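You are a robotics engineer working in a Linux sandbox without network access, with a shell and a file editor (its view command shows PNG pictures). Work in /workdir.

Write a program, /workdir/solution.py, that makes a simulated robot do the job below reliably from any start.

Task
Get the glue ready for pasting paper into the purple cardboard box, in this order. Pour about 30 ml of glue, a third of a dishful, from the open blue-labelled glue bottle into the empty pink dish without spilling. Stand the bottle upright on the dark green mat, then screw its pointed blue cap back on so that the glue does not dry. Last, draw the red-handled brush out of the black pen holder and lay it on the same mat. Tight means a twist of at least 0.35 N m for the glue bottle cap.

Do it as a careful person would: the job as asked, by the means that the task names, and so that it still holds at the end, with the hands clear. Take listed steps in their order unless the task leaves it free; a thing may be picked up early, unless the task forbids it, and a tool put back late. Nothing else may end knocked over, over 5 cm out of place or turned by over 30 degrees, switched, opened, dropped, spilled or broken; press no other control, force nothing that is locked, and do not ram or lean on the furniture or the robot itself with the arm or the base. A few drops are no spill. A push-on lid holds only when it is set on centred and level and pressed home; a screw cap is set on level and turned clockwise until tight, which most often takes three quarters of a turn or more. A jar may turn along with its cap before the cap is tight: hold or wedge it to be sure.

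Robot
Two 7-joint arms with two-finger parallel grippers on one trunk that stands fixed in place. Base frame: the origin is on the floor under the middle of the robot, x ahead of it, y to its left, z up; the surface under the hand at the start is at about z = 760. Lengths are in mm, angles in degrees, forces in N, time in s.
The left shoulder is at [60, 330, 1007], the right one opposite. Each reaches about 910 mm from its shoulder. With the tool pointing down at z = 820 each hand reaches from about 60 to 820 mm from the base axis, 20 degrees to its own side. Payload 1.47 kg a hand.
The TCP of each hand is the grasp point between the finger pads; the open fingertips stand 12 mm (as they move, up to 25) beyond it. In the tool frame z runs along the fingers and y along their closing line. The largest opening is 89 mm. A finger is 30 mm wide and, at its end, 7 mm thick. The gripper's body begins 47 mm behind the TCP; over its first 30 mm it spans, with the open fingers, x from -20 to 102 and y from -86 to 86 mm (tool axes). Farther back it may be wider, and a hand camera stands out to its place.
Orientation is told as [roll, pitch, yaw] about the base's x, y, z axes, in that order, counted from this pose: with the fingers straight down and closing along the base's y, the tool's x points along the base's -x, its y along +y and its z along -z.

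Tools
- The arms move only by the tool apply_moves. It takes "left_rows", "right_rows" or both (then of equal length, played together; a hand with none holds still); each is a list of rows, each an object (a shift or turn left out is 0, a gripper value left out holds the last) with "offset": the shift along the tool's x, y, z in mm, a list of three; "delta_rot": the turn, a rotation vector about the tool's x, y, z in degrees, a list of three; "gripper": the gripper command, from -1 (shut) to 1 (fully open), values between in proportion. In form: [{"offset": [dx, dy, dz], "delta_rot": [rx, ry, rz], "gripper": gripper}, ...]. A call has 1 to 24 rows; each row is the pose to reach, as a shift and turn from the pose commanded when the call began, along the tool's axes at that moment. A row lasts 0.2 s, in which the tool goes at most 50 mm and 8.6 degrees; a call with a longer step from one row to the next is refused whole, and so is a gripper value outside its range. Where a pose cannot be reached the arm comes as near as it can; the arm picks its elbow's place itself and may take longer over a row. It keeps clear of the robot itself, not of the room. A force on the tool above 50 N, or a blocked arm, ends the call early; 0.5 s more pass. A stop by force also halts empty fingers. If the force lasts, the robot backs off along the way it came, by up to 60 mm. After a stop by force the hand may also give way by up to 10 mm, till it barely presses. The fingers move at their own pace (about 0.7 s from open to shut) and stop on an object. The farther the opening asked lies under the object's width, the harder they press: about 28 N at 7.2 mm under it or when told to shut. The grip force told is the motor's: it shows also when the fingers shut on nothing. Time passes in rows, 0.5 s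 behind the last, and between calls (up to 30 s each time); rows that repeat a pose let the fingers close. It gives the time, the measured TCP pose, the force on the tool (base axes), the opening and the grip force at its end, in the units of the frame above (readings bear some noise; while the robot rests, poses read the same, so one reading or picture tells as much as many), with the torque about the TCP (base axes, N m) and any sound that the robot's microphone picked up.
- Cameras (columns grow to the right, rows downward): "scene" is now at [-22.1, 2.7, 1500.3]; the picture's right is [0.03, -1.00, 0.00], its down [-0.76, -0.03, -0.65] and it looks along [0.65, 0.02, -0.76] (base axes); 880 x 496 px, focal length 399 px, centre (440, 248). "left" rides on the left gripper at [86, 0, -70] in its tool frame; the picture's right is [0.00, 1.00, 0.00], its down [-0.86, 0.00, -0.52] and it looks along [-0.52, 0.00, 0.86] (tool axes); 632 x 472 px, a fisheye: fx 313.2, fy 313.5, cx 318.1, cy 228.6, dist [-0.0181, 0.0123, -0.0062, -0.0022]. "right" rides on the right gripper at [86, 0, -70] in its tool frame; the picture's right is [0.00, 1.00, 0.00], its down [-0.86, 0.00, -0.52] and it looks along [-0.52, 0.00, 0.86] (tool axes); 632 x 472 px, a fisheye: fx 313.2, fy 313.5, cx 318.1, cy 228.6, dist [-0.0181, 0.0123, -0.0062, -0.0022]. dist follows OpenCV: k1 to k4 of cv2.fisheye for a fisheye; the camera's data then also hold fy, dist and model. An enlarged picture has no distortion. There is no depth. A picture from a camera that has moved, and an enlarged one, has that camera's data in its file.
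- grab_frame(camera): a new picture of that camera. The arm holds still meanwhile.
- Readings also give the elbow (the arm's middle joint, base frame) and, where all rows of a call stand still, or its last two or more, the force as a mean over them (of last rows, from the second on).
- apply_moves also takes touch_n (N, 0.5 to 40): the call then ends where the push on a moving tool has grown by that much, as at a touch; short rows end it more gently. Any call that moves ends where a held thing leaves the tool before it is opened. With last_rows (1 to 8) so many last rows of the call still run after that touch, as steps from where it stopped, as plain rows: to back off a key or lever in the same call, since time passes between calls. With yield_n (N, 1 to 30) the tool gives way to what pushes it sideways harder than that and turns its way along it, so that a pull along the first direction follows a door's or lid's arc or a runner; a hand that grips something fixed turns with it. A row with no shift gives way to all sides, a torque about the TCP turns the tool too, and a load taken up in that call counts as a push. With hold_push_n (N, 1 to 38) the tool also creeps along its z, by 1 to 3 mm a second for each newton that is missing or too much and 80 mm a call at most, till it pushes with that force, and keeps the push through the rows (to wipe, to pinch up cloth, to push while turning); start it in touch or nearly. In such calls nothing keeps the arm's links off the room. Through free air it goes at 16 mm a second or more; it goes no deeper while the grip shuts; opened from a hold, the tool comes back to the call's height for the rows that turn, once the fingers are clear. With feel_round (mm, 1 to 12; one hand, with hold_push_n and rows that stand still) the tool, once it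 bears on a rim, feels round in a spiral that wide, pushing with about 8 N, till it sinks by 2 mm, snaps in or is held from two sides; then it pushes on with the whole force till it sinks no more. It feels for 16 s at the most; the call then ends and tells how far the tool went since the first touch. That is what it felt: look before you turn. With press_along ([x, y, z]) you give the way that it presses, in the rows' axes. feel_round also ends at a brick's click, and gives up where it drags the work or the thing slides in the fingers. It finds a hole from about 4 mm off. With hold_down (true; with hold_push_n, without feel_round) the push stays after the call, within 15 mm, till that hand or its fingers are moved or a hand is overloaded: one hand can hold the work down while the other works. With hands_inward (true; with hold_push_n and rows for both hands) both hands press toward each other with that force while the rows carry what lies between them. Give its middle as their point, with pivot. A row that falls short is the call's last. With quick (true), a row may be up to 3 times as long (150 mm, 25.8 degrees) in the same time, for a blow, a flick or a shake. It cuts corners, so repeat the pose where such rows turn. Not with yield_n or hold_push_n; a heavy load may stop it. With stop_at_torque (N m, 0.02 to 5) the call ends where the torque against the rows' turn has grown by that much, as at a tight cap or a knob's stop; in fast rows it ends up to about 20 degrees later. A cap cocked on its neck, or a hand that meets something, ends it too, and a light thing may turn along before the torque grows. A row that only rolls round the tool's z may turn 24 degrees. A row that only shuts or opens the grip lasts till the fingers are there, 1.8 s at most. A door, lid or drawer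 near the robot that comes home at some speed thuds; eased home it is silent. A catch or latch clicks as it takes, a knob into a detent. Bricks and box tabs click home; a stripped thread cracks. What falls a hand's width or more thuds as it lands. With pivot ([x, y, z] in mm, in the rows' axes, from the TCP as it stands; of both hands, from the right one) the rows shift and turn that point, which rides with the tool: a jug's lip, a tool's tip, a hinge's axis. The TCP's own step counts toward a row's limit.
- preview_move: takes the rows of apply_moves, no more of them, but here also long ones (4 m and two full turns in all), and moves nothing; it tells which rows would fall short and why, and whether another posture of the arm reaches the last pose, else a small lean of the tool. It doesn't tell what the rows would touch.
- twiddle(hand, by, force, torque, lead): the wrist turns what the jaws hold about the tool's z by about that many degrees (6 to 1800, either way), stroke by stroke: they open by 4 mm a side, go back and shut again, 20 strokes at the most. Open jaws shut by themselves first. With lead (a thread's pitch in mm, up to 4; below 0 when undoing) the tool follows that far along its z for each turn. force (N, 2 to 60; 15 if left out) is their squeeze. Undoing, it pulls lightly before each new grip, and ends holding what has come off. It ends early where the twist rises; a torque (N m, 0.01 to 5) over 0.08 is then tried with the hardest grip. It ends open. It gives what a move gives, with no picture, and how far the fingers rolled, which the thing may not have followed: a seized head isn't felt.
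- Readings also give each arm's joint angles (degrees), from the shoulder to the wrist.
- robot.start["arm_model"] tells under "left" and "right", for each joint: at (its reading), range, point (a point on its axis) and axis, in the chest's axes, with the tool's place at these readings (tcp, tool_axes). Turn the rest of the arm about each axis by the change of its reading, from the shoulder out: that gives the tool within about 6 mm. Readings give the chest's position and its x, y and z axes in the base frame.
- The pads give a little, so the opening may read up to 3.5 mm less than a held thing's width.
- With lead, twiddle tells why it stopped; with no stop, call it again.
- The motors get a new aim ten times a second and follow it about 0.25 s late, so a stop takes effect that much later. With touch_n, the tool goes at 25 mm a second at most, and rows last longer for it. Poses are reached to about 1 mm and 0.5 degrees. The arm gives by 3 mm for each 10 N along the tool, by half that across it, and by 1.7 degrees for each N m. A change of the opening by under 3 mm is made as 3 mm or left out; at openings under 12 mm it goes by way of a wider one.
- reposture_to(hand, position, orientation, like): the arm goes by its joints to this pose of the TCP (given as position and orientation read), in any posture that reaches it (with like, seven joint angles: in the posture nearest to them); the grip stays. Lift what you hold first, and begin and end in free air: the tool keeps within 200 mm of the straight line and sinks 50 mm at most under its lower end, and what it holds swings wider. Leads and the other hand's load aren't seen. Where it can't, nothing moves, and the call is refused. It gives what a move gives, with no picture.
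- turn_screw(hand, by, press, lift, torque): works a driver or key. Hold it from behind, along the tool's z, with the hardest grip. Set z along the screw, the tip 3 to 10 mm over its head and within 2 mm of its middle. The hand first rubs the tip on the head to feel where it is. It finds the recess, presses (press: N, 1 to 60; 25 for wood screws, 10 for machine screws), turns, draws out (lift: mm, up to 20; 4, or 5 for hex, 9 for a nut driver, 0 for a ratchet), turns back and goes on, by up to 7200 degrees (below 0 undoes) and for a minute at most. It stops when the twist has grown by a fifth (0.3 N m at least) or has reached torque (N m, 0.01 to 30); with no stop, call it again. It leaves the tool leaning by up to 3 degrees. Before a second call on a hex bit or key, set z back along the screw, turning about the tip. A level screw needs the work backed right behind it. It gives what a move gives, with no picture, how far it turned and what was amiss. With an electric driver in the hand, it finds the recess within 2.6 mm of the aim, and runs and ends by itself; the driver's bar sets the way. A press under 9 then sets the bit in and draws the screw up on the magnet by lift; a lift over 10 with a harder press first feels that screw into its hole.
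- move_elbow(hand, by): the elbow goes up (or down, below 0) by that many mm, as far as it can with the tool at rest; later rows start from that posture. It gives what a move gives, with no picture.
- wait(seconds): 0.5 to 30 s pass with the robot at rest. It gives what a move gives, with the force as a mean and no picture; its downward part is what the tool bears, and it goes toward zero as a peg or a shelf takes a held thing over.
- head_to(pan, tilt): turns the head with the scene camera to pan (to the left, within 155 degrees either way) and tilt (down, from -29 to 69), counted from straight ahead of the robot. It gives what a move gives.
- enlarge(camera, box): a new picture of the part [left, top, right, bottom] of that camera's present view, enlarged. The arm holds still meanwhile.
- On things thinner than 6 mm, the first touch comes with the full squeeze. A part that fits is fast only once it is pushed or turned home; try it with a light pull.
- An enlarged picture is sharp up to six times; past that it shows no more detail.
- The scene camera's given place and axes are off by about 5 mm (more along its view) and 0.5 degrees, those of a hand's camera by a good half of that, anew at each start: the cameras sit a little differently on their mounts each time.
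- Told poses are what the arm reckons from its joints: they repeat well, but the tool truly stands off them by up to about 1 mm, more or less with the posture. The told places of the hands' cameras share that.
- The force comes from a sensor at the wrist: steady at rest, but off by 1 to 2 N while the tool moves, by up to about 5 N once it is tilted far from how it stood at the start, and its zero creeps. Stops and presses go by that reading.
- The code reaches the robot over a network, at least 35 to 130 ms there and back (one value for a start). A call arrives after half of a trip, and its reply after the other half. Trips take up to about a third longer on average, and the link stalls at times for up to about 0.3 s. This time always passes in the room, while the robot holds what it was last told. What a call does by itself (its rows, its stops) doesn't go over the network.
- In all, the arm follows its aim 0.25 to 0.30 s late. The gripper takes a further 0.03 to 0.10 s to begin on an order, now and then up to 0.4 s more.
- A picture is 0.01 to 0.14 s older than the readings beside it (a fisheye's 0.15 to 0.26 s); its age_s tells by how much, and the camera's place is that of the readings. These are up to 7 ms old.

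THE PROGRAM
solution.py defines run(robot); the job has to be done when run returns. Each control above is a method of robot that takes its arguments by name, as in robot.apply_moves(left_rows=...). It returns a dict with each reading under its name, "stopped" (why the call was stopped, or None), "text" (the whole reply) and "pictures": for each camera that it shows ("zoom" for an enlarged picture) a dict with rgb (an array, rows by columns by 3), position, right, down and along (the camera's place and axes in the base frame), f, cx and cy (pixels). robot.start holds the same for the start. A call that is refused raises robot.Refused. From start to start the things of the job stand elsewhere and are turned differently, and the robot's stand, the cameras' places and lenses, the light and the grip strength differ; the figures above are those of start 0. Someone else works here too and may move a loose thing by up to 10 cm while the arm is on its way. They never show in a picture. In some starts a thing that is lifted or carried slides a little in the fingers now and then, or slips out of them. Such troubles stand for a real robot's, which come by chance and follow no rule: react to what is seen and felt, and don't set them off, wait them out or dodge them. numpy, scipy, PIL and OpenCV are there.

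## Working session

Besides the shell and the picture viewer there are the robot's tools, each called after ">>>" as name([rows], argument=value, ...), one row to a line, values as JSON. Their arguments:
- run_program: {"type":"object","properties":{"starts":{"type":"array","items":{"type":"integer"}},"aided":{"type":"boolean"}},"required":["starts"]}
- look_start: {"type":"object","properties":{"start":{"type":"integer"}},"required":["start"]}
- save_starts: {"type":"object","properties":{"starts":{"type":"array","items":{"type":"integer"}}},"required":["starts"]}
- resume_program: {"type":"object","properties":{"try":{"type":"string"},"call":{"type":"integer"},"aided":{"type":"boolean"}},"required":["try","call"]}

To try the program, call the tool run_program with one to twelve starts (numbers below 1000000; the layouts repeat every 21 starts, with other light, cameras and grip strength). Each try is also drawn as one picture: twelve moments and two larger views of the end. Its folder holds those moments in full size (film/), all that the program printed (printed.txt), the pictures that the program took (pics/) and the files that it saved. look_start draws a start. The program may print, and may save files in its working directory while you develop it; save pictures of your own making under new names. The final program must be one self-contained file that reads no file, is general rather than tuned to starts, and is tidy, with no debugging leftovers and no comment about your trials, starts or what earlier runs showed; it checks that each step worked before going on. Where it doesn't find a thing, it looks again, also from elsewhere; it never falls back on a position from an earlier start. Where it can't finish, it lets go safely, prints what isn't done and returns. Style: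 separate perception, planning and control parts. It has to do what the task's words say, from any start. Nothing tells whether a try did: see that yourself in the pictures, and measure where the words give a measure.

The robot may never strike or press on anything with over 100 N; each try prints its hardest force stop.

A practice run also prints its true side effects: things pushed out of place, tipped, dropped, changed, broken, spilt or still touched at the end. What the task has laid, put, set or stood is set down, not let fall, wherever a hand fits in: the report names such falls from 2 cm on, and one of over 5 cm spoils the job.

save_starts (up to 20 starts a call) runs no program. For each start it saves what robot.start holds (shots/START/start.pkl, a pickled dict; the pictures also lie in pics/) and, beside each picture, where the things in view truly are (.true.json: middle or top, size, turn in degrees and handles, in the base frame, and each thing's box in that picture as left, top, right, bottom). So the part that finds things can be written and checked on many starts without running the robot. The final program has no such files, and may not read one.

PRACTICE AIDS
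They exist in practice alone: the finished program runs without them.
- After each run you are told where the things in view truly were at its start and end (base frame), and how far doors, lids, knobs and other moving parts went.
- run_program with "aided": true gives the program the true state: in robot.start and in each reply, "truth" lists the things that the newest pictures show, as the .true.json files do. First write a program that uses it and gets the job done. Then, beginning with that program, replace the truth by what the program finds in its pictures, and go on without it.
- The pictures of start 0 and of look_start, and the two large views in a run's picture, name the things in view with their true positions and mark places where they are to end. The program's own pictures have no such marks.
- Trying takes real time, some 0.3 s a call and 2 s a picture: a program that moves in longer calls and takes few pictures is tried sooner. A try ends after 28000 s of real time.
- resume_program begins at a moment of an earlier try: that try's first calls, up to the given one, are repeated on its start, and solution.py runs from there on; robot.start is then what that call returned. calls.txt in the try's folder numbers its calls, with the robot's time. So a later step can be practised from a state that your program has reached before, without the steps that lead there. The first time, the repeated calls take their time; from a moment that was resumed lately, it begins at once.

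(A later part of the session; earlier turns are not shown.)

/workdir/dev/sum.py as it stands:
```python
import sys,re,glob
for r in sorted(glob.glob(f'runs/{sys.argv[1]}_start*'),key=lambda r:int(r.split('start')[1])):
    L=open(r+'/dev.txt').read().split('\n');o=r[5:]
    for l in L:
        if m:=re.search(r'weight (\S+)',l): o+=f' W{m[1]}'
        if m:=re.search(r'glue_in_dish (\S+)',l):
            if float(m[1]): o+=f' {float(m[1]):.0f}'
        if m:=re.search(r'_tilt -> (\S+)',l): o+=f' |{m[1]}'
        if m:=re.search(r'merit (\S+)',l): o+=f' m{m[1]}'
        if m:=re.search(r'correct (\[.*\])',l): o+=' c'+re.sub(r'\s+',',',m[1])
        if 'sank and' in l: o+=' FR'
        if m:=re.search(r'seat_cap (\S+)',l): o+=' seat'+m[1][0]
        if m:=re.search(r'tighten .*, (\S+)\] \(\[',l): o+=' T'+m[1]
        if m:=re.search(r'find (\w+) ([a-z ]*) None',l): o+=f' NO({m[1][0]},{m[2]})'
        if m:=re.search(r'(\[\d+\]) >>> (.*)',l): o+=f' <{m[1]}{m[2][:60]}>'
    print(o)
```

>>> run_program(starts=[54,55,56,57,58,59,60,61,62,63,64,65], aided=true)

```text
start 54: the program ran to its end; ended at 504 s after 351 calls; force stops 0; side effects: none; picture: runs/024_start54/film.png
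truly, at the start (base frame, mm): glue bottle middle [526.0, 16.0, 834.0], turned -123.0 degrees; mixing dish middle [369.0, 24.0, 777.0], turned 144.0 degrees; craft mat middle [829.0, 87.0, 764.0], turned -90.0 degrees; glue brush middle [866.0, -306.0, 851.0], turned 0.0 degrees; glue bottle cap middle [430.0, -230.0, 781.0], turned -90.0 degrees; stirring stick middle [540.0, 160.0, 761.0], turned -93.0 degrees; bow middle [539.0, -212.0, 765.0], turned -95.0 degrees; alcohol bottle cap middle [560.0, -390.0, 863.0], turned -100.0 degrees; burnisher middle [605.0, 153.0, 764.0], turned -86.0 degrees; alcohol bottle middle [560.0, -390.0, 814.0], turned -100.0 degrees; lime paint cap middle [654.0, -277.0, 806.0], turned 140.0 degrees; white paint cap middle [682.0, -279.0, 824.0], turned 130.0 degrees; foam strip middle [664.0, 137.0, 761.0], turned 84.0 degrees; pen middle [609.0, -314.0, 763.0], turned 164.0 degrees
truly, at the end (base frame, mm): glue bottle middle [715.0, 33.0, 839.0], turned -124.0 degrees; mixing dish middle [369.0, 24.0, 777.0], turned 144.0 degrees; craft mat middle [829.0, 86.0, 764.0], turned -90.0 degrees; glue brush middle [786.0, -30.0, 773.0], turned 36.0 degrees; cardboard scrap middle [320.0, -550.0, 762.0], turned -65.0 degrees; alcohol bottle cap middle [560.0, -390.0, 863.0], turned -100.0 degrees; alcohol bottle middle [560.0, -390.0, 814.0], turned -100.0 degrees
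truly, parts that move: glue gun trigger turns from 0 (shut) to 24 (open) degrees: -0 at the start, -0 to -0 on the way, -0 at the end; hot glue stick slides from 0 (shut) to 49 (open) mm: 0 at the start, 0 to 0 on the way, 0 at the end
[83] FAULT spot
[171] Trouble: stopped in row 17 (left hand): the held thing left the tool; the commanded pose is now the measured one
[238] FAULT tighten
[238] Trouble: test
[351] All steps are done.

start 55: the program ran to its end; ended at 525 s after 341 calls; force stops 0; side effects: none; picture: runs/024_start55/film.png
truly, at the start (base frame, mm): glue bottle middle [587.0, 4.0, 834.0], turned 155.0 degrees; mixing dish middle [327.0, -116.0, 777.0], turned -169.0 degrees; craft mat middle [829.0, 136.0, 764.0], turned -90.0 degrees; glue brush middle [866.0, -257.0, 851.0], turned 0.0 degrees; alcohol bottle cap middle [560.0, -340.0, 863.0], turned -100.0 degrees; glue bottle cap middle [430.0, -180.0, 781.0], turned -90.0 degrees; stirring stick middle [540.0, 210.0, 761.0], turned -93.0 degrees; alcohol bottle middle [560.0, -340.0, 814.0], turned -100.0 degrees; bow middle [539.0, -162.0, 765.0], turned -95.0 degrees; burnisher middle [605.0, 203.0, 764.0], turned -86.0 degrees; lime paint cap middle [654.0, -227.0, 806.0], turned 140.0 degrees; white paint cap middle [682.0, -229.0, 824.0], turned 130.0 degrees; pen middle [609.0, -264.0, 763.0], turned 164.0 degrees; paint bottle middle [654.0, -227.0, 784.0], turned 140.0 degrees; foam strip middle [664.0, 187.0, 761.0], turned 84.0 degrees; paint bottle middle [682.0, -229.0, 793.0], turned 130.0 degrees
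truly, at the end (base frame, mm): glue bottle middle [717.0, 80.0, 839.0], turned -180.0 degrees; mixing dish middle [327.0, -116.0, 777.0], turned -169.0 degrees; craft mat middle [829.0, 136.0, 764.0], turned -90.0 degrees; glue brush middle [789.0, 19.0, 773.0], turned 35.0 degrees; cardboard scrap middle [320.0, -500.0, 762.0], turned -65.0 degrees; alcohol bottle cap middle [560.0, -340.0, 863.0], turned -100.0 degrees; alcohol bottle middle [560.0, -340.0, 814.0], turned -100.0 degrees
truly, parts that move: glue gun trigger turns from 0 (shut) to 24 (open) degrees: -0 at the start, -0 to -0 on the way, -0 at the end
[109] Trouble: the glue bottle has slipped
[158] FAULT steady
[163] Trouble: test
[291] FAULT ('brush', 3)
[293] Trouble: the held thing left the tool
[341] All steps are done.

start 56: the program ran to its end; ended at 409 s after 270 calls; force stops 0; side effects: none; picture: runs/024_start56/film.png
truly, at the start (base frame, mm): glue bottle middle [287.0, -83.0, 834.0], turned 6.0 degrees; mixing dish middle [321.0, 267.0, 777.0], turned 13.0 degrees; craft mat middle [779.0, 136.0, 764.0], turned -90.0 degrees; glue brush middle [816.0, -257.0, 851.0], turned 0.0 degrees; alcohol bottle cap middle [510.0, -340.0, 863.0], turned -100.0 degrees; stirring stick middle [490.0, 210.0, 761.0], turned -93.0 degrees; burnisher middle [555.0, 203.0, 764.0], turned -86.0 degrees; glue bottle cap middle [380.0, -180.0, 781.0], turned -90.0 degrees; alcohol bottle middle [510.0, -340.0, 814.0], turned -100.0 degrees; foam strip middle [614.0, 187.0, 761.0], turned 84.0 degrees; bow middle [489.0, -162.0, 765.0], turned -95.0 degrees; lime paint cap middle [604.0, -227.0, 806.0], turned 140.0 degrees; white paint cap middle [632.0, -229.0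, 824.0], turned 130.0 degrees; pen middle [559.0, -264.0, 763.0], turned 164.0 degrees; paint bottle middle [604.0, -227.0, 784.0], turned 140.0 degrees; paint bottle middle [632.0, -229.0, 793.0], turned 130.0 degrees
truly, at the end (base frame, mm): glue bottle middle [664.0, 87.0, 839.0], turned 120.0 degrees; mixing dish middle [321.0, 267.0, 777.0], turned 13.0 degrees; craft mat middle [779.0, 136.0, 764.0], turned -90.0 degrees; glue brush middle [739.0, 21.0, 771.0], turned -52.0 degrees; alcohol bottle cap middle [510.0, -340.0, 863.0], turned -100.0 degrees; cardboard scrap middle [270.0, -500.0, 762.0], turned -65.0 degrees; alcohol bottle middle [510.0, -340.0, 814.0], turned -100.0 degrees; lid panel middle [544.0, 500.0, 762.0], turned -90.0 degrees
truly, parts that move: glue gun trigger turns from 0 (shut) to 24 (open) degrees: -0 at the start, -0 to -0 on the way, -0 at the end; hot glue stick slides from 0 (shut) to 49 (open) mm: 0 at the start, 0 to 0 on the way, 0 at the end
[6] FAULT fake glue bottle
[7] FAULT fake dish
[13] Trouble: the glue bottle is no longer where it was seen
[120] FAULT fake cap
[125] Trouble: the cap is no longer where it was seen
[270] All steps are done.

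start 57: the program ran to its end; ended at 620 s after 391 calls; force stops 0; side effects: none; picture: runs/024_start57/film.png
truly, at the start (base frame, mm): glue bottle middle [398.0, -35.0, 834.0], turned 103.0 degrees; mixing dish middle [358.0, 275.0, 777.0], turned 55.0 degrees; craft mat middle [779.0, 136.0, 764.0], turned -90.0 degrees; glue brush middle [816.0, -257.0, 851.0], turned 0.0 degrees; alcohol bottle cap middle [510.0, -340.0, 863.0], turned -100.0 degrees; glue bottle cap middle [380.0, -180.0, 781.0], turned -90.0 degrees; bow middle [489.0, -162.0, 765.0], turned -95.0 degrees; lime paint cap middle [604.0, -227.0, 806.0], turned 140.0 degrees; alcohol bottle middle [510.0, -340.0, 814.0], turned -100.0 degrees; white paint cap middle [632.0, -229.0, 824.0], turned 130.0 degrees; paint bottle middle [604.0, -227.0, 784.0], turned 140.0 degrees; pen middle [559.0, -264.0, 763.0], turned 164.0 degrees; paint bottle middle [632.0, -229.0, 793.0], turned 130.0 degrees; cardboard offcut middle [649.0, -159.0, 761.0], turned -90.0 degrees; rolled paper middle [672.0, -160.0, 781.0], its own corners [[756.0, -118.0, 793.0], [755.0, -173.0, 790.0], [595.0, -213.0, 787.0], [601.0, -174.0, 801.0]], 26% lying open; stirring stick middle [490.0, 210.0, 761.0], turned -93.0 degrees
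truly, at the end (base frame, mm): glue bottle middle [662.0, 82.0, 839.0], turned -169.0 degrees; mixing dish middle [358.0, 275.0, 777.0], turned 55.0 degrees; craft mat middle [779.0, 136.0, 764.0], turned -90.0 degrees; glue brush middle [816.0, -257.0, 851.0], turned 0.0 degrees; alcohol bottle cap middle [510.0, -340.0, 863.0], turned -100.0 degrees; cardboard scrap middle [270.0, -500.0, 762.0], turned -65.0 degrees; alcohol bottle middle [510.0, -340.0, 814.0], turned -100.0 degrees; glue bottle cap middle [347.0, -242.0, 771.0], turned 10.0 degrees; lid panel middle [544.0, 500.0, 762.0], turned -90.0 degrees
[129] FAULT ('cap', 5)
[131] Trouble: the held thing left the tool
[151] Trouble: the cap is no longer where it was seen
[171] Trouble: the cap is no longer where it was seen
[199] Trouble: the cap is no longer where it was seen
[219] Trouble: the cap is no longer where it was seen
[239] Trouble: the cap is no longer where it was seen
[259] Trouble: the cap is no longer where it was seen
[279] Trouble: the cap is no longer where it was seen
[299] Trouble: the cap is no longer where it was seen
[319] Trouble: the cap is no longer where it was seen
[347] Trouble: the cap is no longer where it was seen
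[367] Trouble: the cap is no longer where it was seen
[387] Trouble: the cap is no longer where it was seen
[391] Not done: screw the cap on; lay the brush on the mat

start 58: the program ran to its end; ended at 691 s after 531 calls; force stops 0; side effects: glue brush was let fall 4 cm into its place; picture: runs/024_start58/film.png
truly, at the start (base frame, mm): glue bottle middle [410.0, 9.0, 834.0], turned 8.0 degrees; mixing dish middle [370.0, 146.0, 777.0], turned -109.0 degrees; craft mat middle [829.0, 187.0, 764.0], turned -90.0 degrees; glue brush middle [866.0, -206.0, 851.0], turned 0.0 degrees; alcohol bottle cap middle [560.0, -290.0, 863.0], turned -100.0 degrees; glue bottle cap middle [430.0, -130.0, 781.0], turned -90.0 degrees; alcohol bottle middle [560.0, -290.0, 814.0], turned -100.0 degrees; bow middle [539.0, -112.0, 765.0], turned -95.0 degrees; stirring stick middle [540.0, 260.0, 761.0], turned -93.0 degrees; lime paint cap middle [654.0, -177.0, 806.0], turned 140.0 degrees; pen middle [609.0, -214.0, 763.0], turned 164.0 degrees; burnisher middle [605.0, 253.0, 764.0], turned -86.0 degrees; white paint cap middle [682.0, -179.0, 824.0], turned 130.0 degrees; paint bottle middle [654.0, -177.0, 784.0], turned 140.0 degrees; cardboard scrap middle [320.0, -450.0, 762.0], turned -65.0 degrees
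truly, at the end (base frame, mm): glue bottle middle [717.0, 135.0, 839.0], turned 2.0 degrees; mixing dish middle [370.0, 146.0, 777.0], turned -109.0 degrees; craft mat middle [829.0, 187.0, 764.0], turned -90.0 degrees; glue brush middle [861.0, -214.0, 860.0], turned -6.0 degrees; cardboard scrap middle [320.0, -450.0, 762.0], turned -65.0 degrees; alcohol bottle cap middle [560.0, -290.0, 863.0], turned -100.0 degrees
truly, parts that move: glue gun trigger turns from 0 (shut) to 24 (open) degrees: -0 at the start, -0 to -0 on the way, -0 at the end
[138] FAULT ('cap', 11)
[140] Trouble: the held thing left the tool
[265] FAULT ('brush', 7)
[267] Trouble: the held thing left the tool
[293] Trouble: the right hand fell short of its goal
[296] Trouble while letting go: the right hand fell short of its goal
[319] Trouble: the right hand fell short of its goal
[322] Trouble while letting go: the right hand fell short of its goal
[345] Trouble: the right hand fell short of its goal
[348] Trouble while letting go: the right hand fell short of its goal
[371] Trouble: the right hand fell short of its goal
[374] Trouble while letting go: the right hand fell short of its goal
[397] Trouble: the right hand fell short of its goal
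[400] Trouble while letting go: the right hand fell short of its goal
[423] Trouble: the right hand fell short of its goal
[426] Trouble while letting go: the right hand fell short of its goal
[449] Trouble: the right hand fell short of its goal
[452] Trouble while letting go: the right hand fell short of its goal
[475] Trouble: the right hand fell short of its goal
[478] Trouble while letting go: the right hand fell short of its goal
[501] Trouble: the right hand fell short of its goal
[504] Trouble while letting go: the right hand fell short of its goal
[527] Trouble: the right hand fell short of its goal
[530] Trouble while letting go: the right hand fell short of its goal
[531] Not done: lay the brush on the mat

start 59: the program ran to its end; ended at 452 s after 318 calls; force stops 0; side effects: none; picture: runs/024_start59/film.png
truly, at the start (base frame, mm): glue bottle middle [311.0, -28.0, 834.0], turned 86.0 degrees; mixing dish middle [422.0, 147.0, 777.0], turned 43.0 degrees; craft mat middle [779.0, 186.0, 764.0], turned -90.0 degrees; glue brush middle [816.0, -207.0, 851.0], turned 0.0 degrees; alcohol bottle cap middle [510.0, -290.0, 863.0], turned -100.0 degrees; glue bottle cap middle [380.0, -130.0, 781.0], turned -90.0 degrees; stirring stick middle [490.0, 260.0, 761.0], turned -93.0 degrees; alcohol bottle middle [510.0, -290.0, 814.0], turned -100.0 degrees; burnisher middle [555.0, 253.0, 764.0], turned -86.0 degrees; bow middle [489.0, -112.0, 765.0], turned -95.0 degrees; lime paint cap middle [604.0, -177.0, 806.0], turned 140.0 degrees; foam strip middle [614.0, 237.0, 761.0], turned 84.0 degrees; white paint cap middle [632.0, -179.0, 824.0], turned 130.0 degrees; pen middle [559.0, -214.0, 763.0], turned 164.0 degrees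; paint bottle middle [604.0, -177.0, 784.0], turned 140.0 degrees
truly, at the end (base frame, mm): glue bottle middle [666.0, 135.0, 839.0], turned -171.0 degrees; mixing dish middle [422.0, 147.0, 777.0], turned 43.0 degrees; craft mat middle [779.0, 186.0, 764.0], turned -90.0 degrees; glue brush middle [726.0, 76.0, 771.0], turned -54.0 degrees; cardboard scrap middle [270.0, -450.0, 762.0], turned -65.0 degrees; alcohol bottle cap middle [510.0, -290.0, 863.0], turned -100.0 degrees; alcohol bottle middle [510.0, -290.0, 814.0], turned -100.0 degrees; lid panel middle [544.0, 550.0, 762.0], turned -90.0 degrees; glue gun cord middle [539.0, -612.0, 765.0]
truly, parts that move: glue gun trigger turns from 0 (shut) to 24 (open) degrees: -0 at the start, -0 to -0 on the way, -0 at the end
[128] FAULT ('cap', 17)
[130] Trouble: the held thing left the tool
[173] Trouble: reposture_to was refused: it found no way there; nothing moved
[317] All steps are done.

start 60: the program ran to its end; ended at 470 s after 402 calls; force stops 0; side effects: glue brush was dropped, not set down; glue brush was let fall 19 cm into its place; picture: runs/024_start60/film.png
truly, at the start (base frame, mm): glue bottle middle [311.0, -204.0, 834.0], turned -67.0 degrees; mixing dish middle [411.0, 193.0, 777.0], turned -67.0 degrees; craft mat middle [779.0, 86.0, 764.0], turned -90.0 degrees; glue brush middle [816.0, -307.0, 851.0], turned 0.0 degrees; alcohol bottle cap middle [510.0, -390.0, 863.0], turned -100.0 degrees; glue bottle cap middle [380.0, -230.0, 781.0], turned -90.0 degrees; alcohol bottle middle [510.0, -390.0, 814.0], turned -100.0 degrees; bow middle [489.0, -212.0, 765.0], turned -95.0 degrees; lime paint cap middle [604.0, -277.0, 806.0],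 turned 140.0 degrees; white paint cap middle [632.0, -279.0, 824.0], turned 130.0 degrees; pen middle [559.0, -314.0, 763.0], turned 164.0 degrees; stirring stick middle [490.0, 160.0, 761.0], turned -93.0 degrees; paint bottle middle [604.0, -277.0, 784.0], turned 140.0 degrees; paint bottle middle [632.0, -279.0, 793.0], turned 130.0 degrees; burnisher middle [555.0, 153.0, 764.0], turned -86.0 degrees; cardboard offcut middle [649.0, -209.0, 761.0], turned -90.0 degrees
truly, at the end (base frame, mm): glue bottle middle [667.0, 35.0, 839.0], turned 9.0 degrees; mixing dish middle [411.0, 193.0, 777.0], turned -67.0 degrees; craft mat middle [779.0, 86.0, 764.0], turned -90.0 degrees; glue brush middle [835.0, -435.0, 766.0], turned 170.0 degrees; alcohol bottle cap middle [510.0, -390.0, 863.0], turned -100.0 degrees; cardboard scrap middle [270.0, -550.0, 762.0], turned -65.0 degrees; alcohol bottle middle [510.0, -390.0, 814.0], turned -100.0 degrees; lid panel middle [544.0, 450.0, 762.0], turned -90.0 degrees
truly, parts that move: glue gun trigger turns from 0 (shut) to 24 (open) degrees: -0 at the start, -0 to -0 on the way, -0 at the end
[142] FAULT ('cap', 2)
[144] Trouble: the held thing left the tool
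[276] FAULT ('brush', 11)
[278] Trouble: the held thing left the tool
[292] Trouble: no clear way to handle the brush
[304] Trouble: no clear way to handle the brush
[316] Trouble: no clear way to handle the brush
[328] Trouble: no clear way to handle the brush
[340] Trouble: no clear way to handle the brush
[352] Trouble: no clear way to handle the brush
[364] Trouble: no clear way to handle the brush
[376] Trouble: no clear way to handle the brush
[388] Trouble: no clear way to handle the brush
[400] Trouble: no clear way to handle the brush
[402] Not done: lay the brush on the mat

start 61: the program ran to its end; ended at 505 s after 396 calls; force stops 0; side effects: glue brush was dropped, not set down; glue brush was let fall 13 cm into its place; picture: runs/024_start61/film.png
truly, at the start (base frame, mm): glue bottle middle [411.0, -95.0, 834.0], turned -113.0 degrees; mixing dish middle [283.0, 154.0, 777.0], turned -179.0 degrees; craft mat middle [779.0, 136.0, 764.0], turned -90.0 degrees; glue brush middle [816.0, -257.0, 851.0], turned 0.0 degrees; alcohol bottle cap middle [510.0, -340.0, 863.0], turned -100.0 degrees; glue bottle cap middle [380.0, -180.0, 781.0], turned -90.0 degrees; alcohol bottle middle [510.0, -340.0, 814.0], turned -100.0 degrees; bow middle [489.0, -162.0, 765.0], turned -95.0 degrees; lime paint cap middle [604.0, -227.0, 806.0], turned 140.0 degrees; white paint cap middle [632.0, -229.0, 824.0], turned 130.0 degrees; pen middle [559.0, -264.0, 763.0], turned 164.0 degrees; paint bottle middle [604.0, -227.0, 784.0], turned 140.0 degrees; paint bottle middle [632.0, -229.0, 793.0], turned 130.0 degrees; cardboard offcut middle [649.0, -159.0, 761.0], turned -90.0 degrees; plastic palette middle [652.0, -277.0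, 761.0], turned -90.0 degrees; stirring stick middle [490.0, 210.0, 761.0], turned -93.0 degrees
truly, at the end (base frame, mm): glue bottle middle [670.0, 88.0, 839.0], turned -37.0 degrees; mixing dish middle [283.0, 154.0, 777.0], turned -179.0 degrees; craft mat middle [779.0, 136.0, 764.0], turned -90.0 degrees; glue brush middle [840.0, -249.0, 857.0], turned -25.0 degrees; alcohol bottle cap middle [510.0, -340.0, 863.0], turned -100.0 degrees; cardboard scrap middle [270.0, -500.0, 762.0], turned -65.0 degrees; alcohol bottle middle [510.0, -340.0, 814.0], turned -100.0 degrees; lid panel middle [544.0, 500.0, 762.0], turned -90.0 degrees
truly, parts that move: glue gun trigger turns from 0 (shut) to 24 (open) degrees: -0 at the start, -0 to -0 on the way, -0 at the end; hot glue stick slides from 0 (shut) to 49 (open) mm: 0 at the start, 0 to 0 on the way, 0 at the end
[139] FAULT ('cap', 8)
[141] Trouble: the held thing left the tool
[270] FAULT ('brush', 15)
[272] Trouble: the held thing left the tool
[286] Trouble: no clear way to handle the brush
[298] Trouble: no clear way to handle the brush
[310] Trouble: no clear way to handle the brush
[322] Trouble: no clear way to handle the brush
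[334] Trouble: no clear way to handle the brush
[346] Trouble: no clear way to handle the brush
[358] Trouble: no clear way to handle the brush
[370] Trouble: no clear way to handle the brush
[382] Trouble: no clear way to handle the brush
[394] Trouble: no clear way to handle the brush
[396] Not done: lay the brush on the mat

start 62: the program ran to its end; ended at 655 s after 528 calls; force stops 0; side effects: glue brush was dropped, not set down; glue brush was let fall 17 cm into its place; picture: runs/024_start62/film.png
truly, at the start (base frame, mm): glue bottle middle [433.0, 61.0, 834.0], turned 174.0 degrees; mixing dish middle [329.0, 22.0, 777.0], turned -59.0 degrees; craft mat middle [779.0, 136.0, 764.0], turned -90.0 degrees; glue brush middle [816.0, -257.0, 851.0], turned 0.0 degrees; alcohol bottle cap middle [510.0, -340.0, 863.0], turned -100.0 degrees; glue bottle cap middle [380.0, -180.0, 781.0], turned -90.0 degrees; alcohol bottle middle [510.0, -340.0, 814.0], turned -100.0 degrees; bow middle [489.0, -162.0, 765.0], turned -95.0 degrees; lime paint cap middle [604.0, -227.0, 806.0], turned 140.0 degrees; white paint cap middle [632.0, -229.0, 824.0], turned 130.0 degrees; pen middle [559.0, -264.0, 763.0], turned 164.0 degrees; paint bottle middle [604.0, -227.0, 784.0], turned 140.0 degrees; paint bottle middle [632.0, -229.0, 793.0], turned 130.0 degrees; stirring stick middle [490.0, 210.0, 761.0], turned -93.0 degrees; burnisher middle [555.0, 203.0, 764.0], turned -86.0 degrees; cardboard offcut middle [649.0, -159.0, 761.0], turned -90.0 degrees
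truly, at the end (base frame, mm): glue bottle middle [668.0, 91.0, 839.0], turned 155.0 degrees; mixing dish middle [329.0, 22.0, 777.0], turned -59.0 degrees; craft mat middle [779.0, 136.0, 764.0], turned -90.0 degrees; glue brush middle [770.0, -234.0, 824.0], turned -121.0 degrees; alcohol bottle cap middle [510.0, -340.0, 863.0], turned -100.0 degrees; cardboard scrap middle [270.0, -500.0, 762.0], turned -65.0 degrees; alcohol bottle middle [510.0, -340.0, 814.0], turned -100.0 degrees; lid panel middle [544.0, 500.0, 762.0], turned -90.0 degrees
truly, parts that move: glue gun trigger turns from 0 (shut) to 24 (open) degrees: -0 at the start, -0 to -0 on the way, -0 at the end; hot glue stick slides from 0 (shut) to 49 (open) mm: 0 at the start, 0 to 0 on the way, 0 at the end
[115] FAULT ('cap', 14)
[117] Trouble: the held thing left the tool
[270] FAULT ('brush', 20)
[272] Trouble: the held thing left the tool
[302] Trouble: cannot find the brush
[330] Trouble: cannot find the brush
[358] Trouble: cannot find the brush
[386] Trouble: cannot find the brush
[414] Trouble: cannot find the brush
[442] Trouble: cannot find the brush
[470] Trouble: cannot find the brush
[498] Trouble: cannot find the brush
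[526] Trouble: cannot find the brush
[528] Not done: lay the brush on the mat

start 63: the program ran to its end; ended at 392 s after 259 calls; force stops 0; side effects: none; picture: runs/024_start63/film.png
truly, at the start (base frame, mm): glue bottle middle [530.0, 39.0, 834.0], turned -81.0 degrees; mixing dish middle [304.0, 167.0, 777.0], turned -107.0 degrees; craft mat middle [779.0, 186.0, 764.0], turned -90.0 degrees; glue brush middle [816.0, -207.0, 851.0], turned 0.0 degrees; alcohol bottle cap middle [510.0, -290.0, 863.0], turned -100.0 degrees; alcohol bottle middle [510.0, -290.0, 814.0], turned -100.0 degrees; glue bottle cap middle [380.0, -130.0, 781.0], turned -90.0 degrees; bow middle [489.0, -112.0, 765.0], turned -95.0 degrees; lime paint cap middle [604.0, -177.0, 806.0], turned 140.0 degrees; stirring stick middle [490.0, 260.0, 761.0], turned -93.0 degrees; white paint cap middle [632.0, -179.0, 824.0], turned 130.0 degrees; pen middle [559.0, -214.0, 763.0], turned 164.0 degrees; paint bottle middle [604.0, -177.0, 784.0], turned 140.0 degrees; burnisher middle [555.0, 253.0, 764.0], turned -86.0 degrees; paint bottle middle [632.0, -179.0, 793.0], turned 130.0 degrees; foam strip middle [614.0, 237.0, 761.0], turned 84.0 degrees
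truly, at the end (base frame, mm): glue bottle middle [661.0, 149.0, 839.0], turned -46.0 degrees; mixing dish middle [304.0, 167.0, 777.0], turned -107.0 degrees; craft mat middle [779.0, 186.0, 764.0], turned -90.0 degrees; glue brush middle [741.0, 64.0, 771.0], turned -55.0 degrees; cardboard scrap middle [270.0, -450.0, 762.0], turned -65.0 degrees; alcohol bottle cap middle [510.0, -290.0, 863.0], turned -100.0 degrees; alcohol bottle middle [510.0, -290.0, 814.0], turned -100.0 degrees; lid panel middle [544.0, 550.0, 762.0], turned -90.0 degrees; glue gun cord middle [539.0, -612.0, 765.0]
truly, parts that move: glue gun trigger turns from 0 (shut) to 24 (open) degrees: -0 at the start, -0 to -0 on the way, -0 at the end; hot glue stick slides from 0 (shut) to 49 (open) mm: 0 at the start, 0 to 0 on the way, 0 at the end
[27] FAULT ('glue bottle', 7)
[29] Trouble: the held thing left the tool
[259] All steps are done.

start 64: the program ran to its end; ended at 571 s after 245 calls; force stops 0; side effects: none; picture: runs/024_start64/film.png
truly, at the start (base frame, mm): glue bottle middle [421.0, 162.0, 834.0], turned -20.0 degrees; mixing dish middle [369.0, 6.0, 777.0], turned -10.0 degrees; craft mat middle [779.0, 186.0, 764.0], turned -90.0 degrees; glue brush middle [816.0, -207.0, 851.0], turned 0.0 degrees; alcohol bottle cap middle [510.0, -290.0, 863.0], turned -100.0 degrees; glue bottle cap middle [380.0, -130.0, 781.0], turned -90.0 degrees; bow middle [489.0, -112.0, 765.0], turned -95.0 degrees; alcohol bottle middle [510.0, -290.0, 814.0], turned -100.0 degrees; lime paint cap middle [604.0, -177.0, 806.0], turned 140.0 degrees; white paint cap middle [632.0, -179.0, 824.0], turned 130.0 degrees; pen middle [559.0, -214.0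, 763.0], turned 164.0 degrees; paint bottle middle [604.0, -177.0, 784.0], turned 140.0 degrees; stirring stick middle [490.0, 260.0, 761.0], turned -93.0 degrees; paint bottle middle [632.0, -179.0, 793.0], turned 130.0 degrees; burnisher middle [555.0, 253.0, 764.0], turned -86.0 degrees; cardboard offcut middle [649.0, -109.0, 761.0], turned -90.0 degrees
truly, at the end (base frame, mm): glue bottle middle [701.0, 160.0, 839.0], turned -82.0 degrees; mixing dish middle [366.0, 11.0, 777.0], turned -17.0 degrees; craft mat middle [779.0, 186.0, 764.0], turned -90.0 degrees; glue brush middle [816.0, -207.0, 851.0], turned 0.0 degrees; cardboard scrap middle [270.0, -450.0, 762.0], turned -65.0 degrees; alcohol bottle cap middle [510.0, -290.0, 863.0], turned -100.0 degrees; alcohol bottle middle [510.0, -290.0, 814.0], turned -100.0 degrees; lid panel middle [544.0, 550.0, 762.0], turned -90.0 degrees; glue gun cord middle [539.0, -612.0, 765.0]
[27] FAULT ('glue bottle', 12)
[48] Trouble: the held thing left the tool
[61] Trouble: the glue bottle is no longer where it was seen
[76] Trouble: the glue bottle is no longer where it was seen
[91] Trouble: the glue bottle is no longer where it was seen
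[106] Trouble: the glue bottle is no longer where it was seen
[121] Trouble: the glue bottle is no longer where it was seen
[136] Trouble: the glue bottle is no longer where it was seen
[151] Trouble: the glue bottle is no longer where it was seen
[166] Trouble: the glue bottle is no longer where it was seen
[181] Trouble: the glue bottle is no longer where it was seen
[196] Trouble: the glue bottle is no longer where it was seen
[211] Trouble: the glue bottle is no longer where it was seen
[226] Trouble: the glue bottle is no longer where it was seen
[241] Trouble: the glue bottle is no longer where it was seen
[245] Not done: pour the glue; stand the bottle on the mat; screw the cap on; lay the brush on the mat

start 65: the program ran to its end; ended at 312 s after 243 calls; force stops 0; side effects: none; picture: runs/024_start65/film.png
truly, at the start (base frame, mm): glue bottle middle [344.0, -155.0, 834.0], turned 75.0 degrees; mixing dish middle [240.0, 110.0, 777.0], turned 158.0 degrees; craft mat middle [779.0, 86.0, 764.0], turned -90.0 degrees; glue brush middle [816.0, -307.0, 851.0], turned 0.0 degrees; alcohol bottle cap middle [510.0, -390.0, 863.0], turned -100.0 degrees; glue bottle cap middle [380.0, -230.0, 781.0], turned -90.0 degrees; alcohol bottle middle [510.0, -390.0, 814.0], turned -100.0 degrees; bow middle [489.0, -212.0, 765.0], turned -95.0 degrees; lime paint cap middle [604.0, -277.0, 806.0], turned 140.0 degrees; stirring stick middle [490.0, 160.0, 761.0], turned -93.0 degrees; white paint cap middle [632.0, -279.0, 824.0], turned 130.0 degrees; pen middle [559.0, -314.0, 763.0], turned 164.0 degrees; paint bottle middle [604.0, -277.0, 784.0], turned 140.0 degrees; burnisher middle [555.0, 153.0, 764.0], turned -86.0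 degrees; paint bottle middle [632.0, -279.0, 793.0], turned 130.0 degrees; foam strip middle [614.0, 137.0, 761.0], turned 84.0 degrees
truly, at the end (base frame, mm): glue bottle middle [670.0, 38.0, 839.0], turned 136.0 degrees; mixing dish middle [240.0, 110.0, 777.0], turned 158.0 degrees; craft mat middle [779.0, 86.0, 764.0], turned -90.0 degrees; glue brush middle [816.0, -307.0, 851.0], turned 0.0 degrees; alcohol bottle cap middle [510.0, -390.0, 863.0], turned -100.0 degrees; cardboard scrap middle [270.0, -550.0, 762.0], turned -65.0 degrees; alcohol bottle middle [510.0, -390.0, 814.0], turned -100.0 degrees; lid panel middle [544.0, 450.0, 762.0], turned -90.0 degrees
[129] FAULT ('cap', 21)
[131] Trouble: the held thing left the tool
[142] Trouble: no clear way to handle the cap
[151] Trouble: no clear way to handle the cap
[160] Trouble: no clear way to handle the cap
[169] Trouble: no clear way to handle the cap
[178] Trouble: no clear way to handle the cap
[187] Trouble: no clear way to handle the cap
[196] Trouble: no clear way to handle the cap
[205] Trouble: no clear way to handle the cap
[214] Trouble: no clear way to handle the cap
[223] Trouble: no clear way to handle the cap
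[232] Trouble: no clear way to handle the cap
[241] Trouble: no clear way to handle the cap
[243] Not done: screw the cap on; lay the brush on the mat
```

```bash
cd /workdir && python3 dev/sum.py 024 && ls runs | tail -30 && wc -l parts/*
```

```text
024_start54 m0.45 W1.40 m0.58 |84.5 6 |86.5 20 |87.3 26 |87.6 33 m0.74 <[83]FAULT spot> c[,3.9,14.9,-0.,] m0.76 W2.00 m0.92 c[-1.4,-3.6,-0.,] m0.15 <[171]Trouble: stopped in row 17 (left hand): the held thing left > m0.18 m0.26 FR seatT <[238]FAULT tighten> <[238]Trouble: test> m0.32 m0.26 T0.57 m0.33 <[351]All steps are done.>
024_start55 m0.39 W2.00 m0.53 |81.9 |84.4 4 |86.5 11 |88.1 21 |88.8 24 |89.3 27 m0.77 <[109]Trouble: the glue bottle has slipped> m0.34 m0.57 <[158]FAULT steady> <[163]Trouble: test> m0.34 m0.57 FR seatT T0.56 m0.30 <[291]FAULT ('brush', 3)> <[293]Trouble: the held thing left the tool> m0.32 <[341]All steps are done.>
024_start56 <[6]FAULT fake glue bottle> <[7]FAULT fake dish> m0.39 <[13]Trouble: the glue bottle is no longer where it was seen> m0.37 W1.80 m0.46 |83.3 3 |85.6 11 |87.1 21 |87.9 33 m0.69 c[,2.1,-4.4,0.,] <[120]FAULT fake cap> m0.60 <[125]Trouble: the cap is no longer where it was seen> m0.59 m0.55 seatT T0.55 m0.38 <[270]All steps are done.>
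024_start57 m0.38 W1.80 m0.50 |83.3 2 |85.6 9 |87.4 16 |88.5 33 m0.74 c[,-0.5,-10.9,0.,] m0.59 <[129]FAULT ('cap', 5)> <[131]Trouble: the held thing left the tool> m0.58 NO(l,cap) <[151]Trouble: the cap is no longer where it was seen> m0.58 NO(l,cap) <[171]Trouble: the cap is no longer where it was seen> m0.58 <[199]Trouble: the cap is no longer where it was seen> m0.58 NO(l,cap) <[219]Trouble: the cap is no longer where it was seen> m0.58 NO(l,cap) <[239]Trouble: the cap is no longer where it was seen> m0.58 NO(l,cap) <[259]Trouble: the cap is no longer where it was seen> m0.58 NO(l,cap) <[279]Trouble: the cap is no longer where it was seen> m0.58 NO(l,cap) <[299]Trouble: the cap is no longer where it was seen> m0.58 NO(l,cap) <[319]Trouble: the cap is no longer where it was seen> m0.58 <[347]Trouble: the cap is no longer where it was seen> m0.58 NO(l,cap) <[367]Trouble: the cap is no longer where it was seen> m0.58 NO(l,cap) <[387]Trouble: the cap is no longer where it was seen> <[391]Not done: screw the cap on; lay the brush on the mat>
024_start58 m0.44 W1.90 m0.59 |82.6 1 |85.0 8 |86.8 20 |87.6 21 |88.4 35 m0.81 c[-7.4,10.5,0.,] m0.51 <[138]FAULT ('cap', 11)> <[140]Trouble: the held thing left the tool> m0.53 m0.52 seatT T0.48 m0.27 <[265]FAULT ('brush', 7)> <[267]Trouble: the held thing left the tool> m0.33 <[293]Trouble: the right hand fell short of its goal> <[296]Trouble while letting go: the right hand fell short of its g> m0.33 <[319]Trouble: the right hand fell short of its goal> <[322]Trouble while letting go: the right hand fell short of its g> m0.33 <[345]Trouble: the right hand fell short of its goal> <[348]Trouble while letting go: the right hand fell short of its g> m0.33 <[371]Trouble: the right hand fell short of its goal> <[374]Trouble while letting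 go: the right hand fell short of its g> m0.33 <[397]Trouble: the right hand fell short of its goal> <[400]Trouble while letting go: the right hand fell short of its g> m0.33 <[423]Trouble: the right hand fell short of its goal> <[426]Trouble while letting go: the right hand fell short of its g> m0.33 <[449]Trouble: the right hand fell short of its goal> <[452]Trouble while letting go: the right hand fell short of its g> m0.32 <[475]Trouble: the right hand fell short of its goal> <[478]Trouble while letting go: the right hand fell short of its g> m0.33 <[501]Trouble: the right hand fell short of its goal> <[504]Trouble while letting go: the right hand fell short of its g> m0.33 <[527]Trouble: the right hand fell short of its goal> <[530]Trouble while letting go: the right hand fell short of its g> <[531]Not done: lay the brush on the mat>
024_start59 m0.43 W1.90 m0.54 |82.6 1 |85.0 8 |86.9 15 |88.1 31 m0.76 c[-5.4,13.2,0.,] m0.58 <[128]FAULT ('cap', 17)> <[130]Trouble: the held thing left the tool> m0.64 m0.43 <[173]Trouble: reposture_to was refused: it found no way there; no> m0.64 m0.43 seatT T0.51 m0.38 <[317]All steps are done.>
024_start60 NO(s,cap) NO(s,cap) NO(s,cap) m0.37 W1.60 m0.48 |84.5 8 |86.3 15 |87.6 27 |87.9 33 m0.74 c[,-0.,-12.4,0.,] m0.59 <[142]FAULT ('cap', 2)> <[144]Trouble: the held thing left the tool> m0.59 m0.50 FR seatT T0.6 m0.44 <[276]FAULT ('brush', 11)> <[278]Trouble: the held thing left the tool> <[292]Trouble: no clear way to handle the brush> <[304]Trouble: no clear way to handle the brush> <[316]Trouble: no clear way to handle the brush> <[328]Trouble: no clear way to handle the brush> <[340]Trouble: no clear way to handle the brush> <[352]Trouble: no clear way to handle the brush> <[364]Trouble: no clear way to handle the brush> <[376]Trouble: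 no clear way to handle the brush> <[388]Trouble: no clear way to handle the brush> <[400]Trouble: no clear way to handle the brush> <[402]Not done: lay the brush on the mat>
024_start61 m0.37 W2.10 m0.48 |81.2 0 |83.7 4 |85.9 13 |87.3 25 |87.7 30 m0.75 c[0.,5.7,0.,] m0.59 <[139]FAULT ('cap', 8)> <[141]Trouble: the held thing left the tool> m0.60 m0.55 seatT T0.57 m0.38 <[270]FAULT ('brush', 15)> <[272]Trouble: the held thing left the tool> <[286]Trouble: no clear way to handle the brush> <[298]Trouble: no clear way to handle the brush> <[310]Trouble: no clear way to handle the brush> <[322]Trouble: no clear way to handle the brush> <[334]Trouble: no clear way to handle the brush> <[346]Trouble: no clear way to handle the brush> <[358]Trouble: no clear way to handle the brush> <[370]Trouble: no clear way to handle the brush> <[382]Trouble: no clear way to handle the brush> <[394]Trouble: no clear way to handle the brush> <[396]Not done: lay the brush on the mat>
024_start62 m0.46 W1.50 m0.60 |84.5 4 |86.7 19 |87.6 30 m0.84 c[-4.6,-4.3,0.,] m0.59 <[115]FAULT ('cap', 14)> <[117]Trouble: the held thing left the tool> m0.68 m0.59 m0.57 seatT T0.48 m0.39 <[270]FAULT ('brush', 20)> <[272]Trouble: the held thing left the tool> <[302]Trouble: cannot find the brush> <[330]Trouble: cannot find the brush> <[358]Trouble: cannot find the brush> <[386]Trouble: cannot find the brush> <[414]Trouble: cannot find the brush> <[442]Trouble: cannot find the brush> <[470]Trouble: cannot find the brush> <[498]Trouble: cannot find the brush> <[526]Trouble: cannot find the brush> <[528]Not done: lay the brush on the mat>
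024_start63 m0.41 W1.50 m0.53 <[27]FAULT ('glue bottle', 7)> <[29]Trouble: the held thing left the tool> m0.41 W1.60 m0.52 |84.5 18 |85.5 26 |85.9 31 m0.75 c[,4.5,-8.1,-0.,] m0.58 m0.48 FR seatT T0.52 m0.37 <[259]All steps are done.>
024_start64 m0.43 W1.90 m0.62 <[27]FAULT ('glue bottle', 12)> m0.29 c[-21.4,-23.1,0.,] <[48]Trouble: the held thing left the tool> m0.44 <[61]Trouble: the glue bottle is no longer where it was seen> m0.44 <[76]Trouble: the glue bottle is no longer where it was seen> m0.44 <[91]Trouble: the glue bottle is no longer where it was seen> m0.44 <[106]Trouble: the glue bottle is no longer where it was seen> m0.44 <[121]Trouble: the glue bottle is no longer where it was seen> m0.44 <[136]Trouble: the glue bottle is no longer where it was seen> m0.44 <[151]Trouble: the glue bottle is no longer where it was seen> m0.44 <[166]Trouble: the glue bottle is no longer where it was seen> m0.44 <[181]Trouble: the glue bottle is no longer where it was seen> m0.44 <[196]Trouble: the glue bottle is no longer where it was seen> m0.44 <[211]Trouble: the glue bottle is no longer where it was seen> m0.44 <[226]Trouble: the glue bottle is no longer where it was seen> m0.44 <[241]Trouble: the glue bottle is no longer where it was seen> <[245]Not done: pour the glue; stand the bottle on the mat; screw >
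024_start65 m0.39 W1.70 m0.50 |84.0 8 |85.9 16 |87.0 18 |88.0 29 m0.82 c[-9.9,5.9,0.,] m0.57 <[129]FAULT ('cap', 21)> <[131]Trouble: the held thing left the tool> <[142]Trouble: no clear way to handle the cap> <[151]Trouble: no clear way to handle the cap> <[160]Trouble: no clear way to handle the cap> <[169]Trouble: no clear way to handle the cap> <[178]Trouble: no clear way to handle the cap> <[187]Trouble: no clear way to handle the cap> <[196]Trouble: no clear way to handle the cap> <[205]Trouble: no clear way to handle the cap> <[214]Trouble: no clear way to handle the cap> <[223]Trouble: no clear way to handle the cap> <[232]Trouble: no clear way to handle the cap> <[241]Trouble: no clear way to handle the cap> <[243]Not done: screw the cap on; lay the brush on the mat>
022_start58
022_start59
022_start60
022_start61
022_start62
022_start63
022_start64
022_start65
023_start0
023_start54
023_start55
023_start56
023_start57
023_start58
023_start59
023_start62
023_start63
023_start7
024_start54
024_start55
024_start56
024_start57
024_start58
024_start59
024_start60
024_start61
024_start62
024_start63
024_start64
024_start65
  123 parts/1_head.py
  387 parts/2_perception.py
  574 parts/3_planning.py
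  604 parts/4_control.py
 1688 total
```

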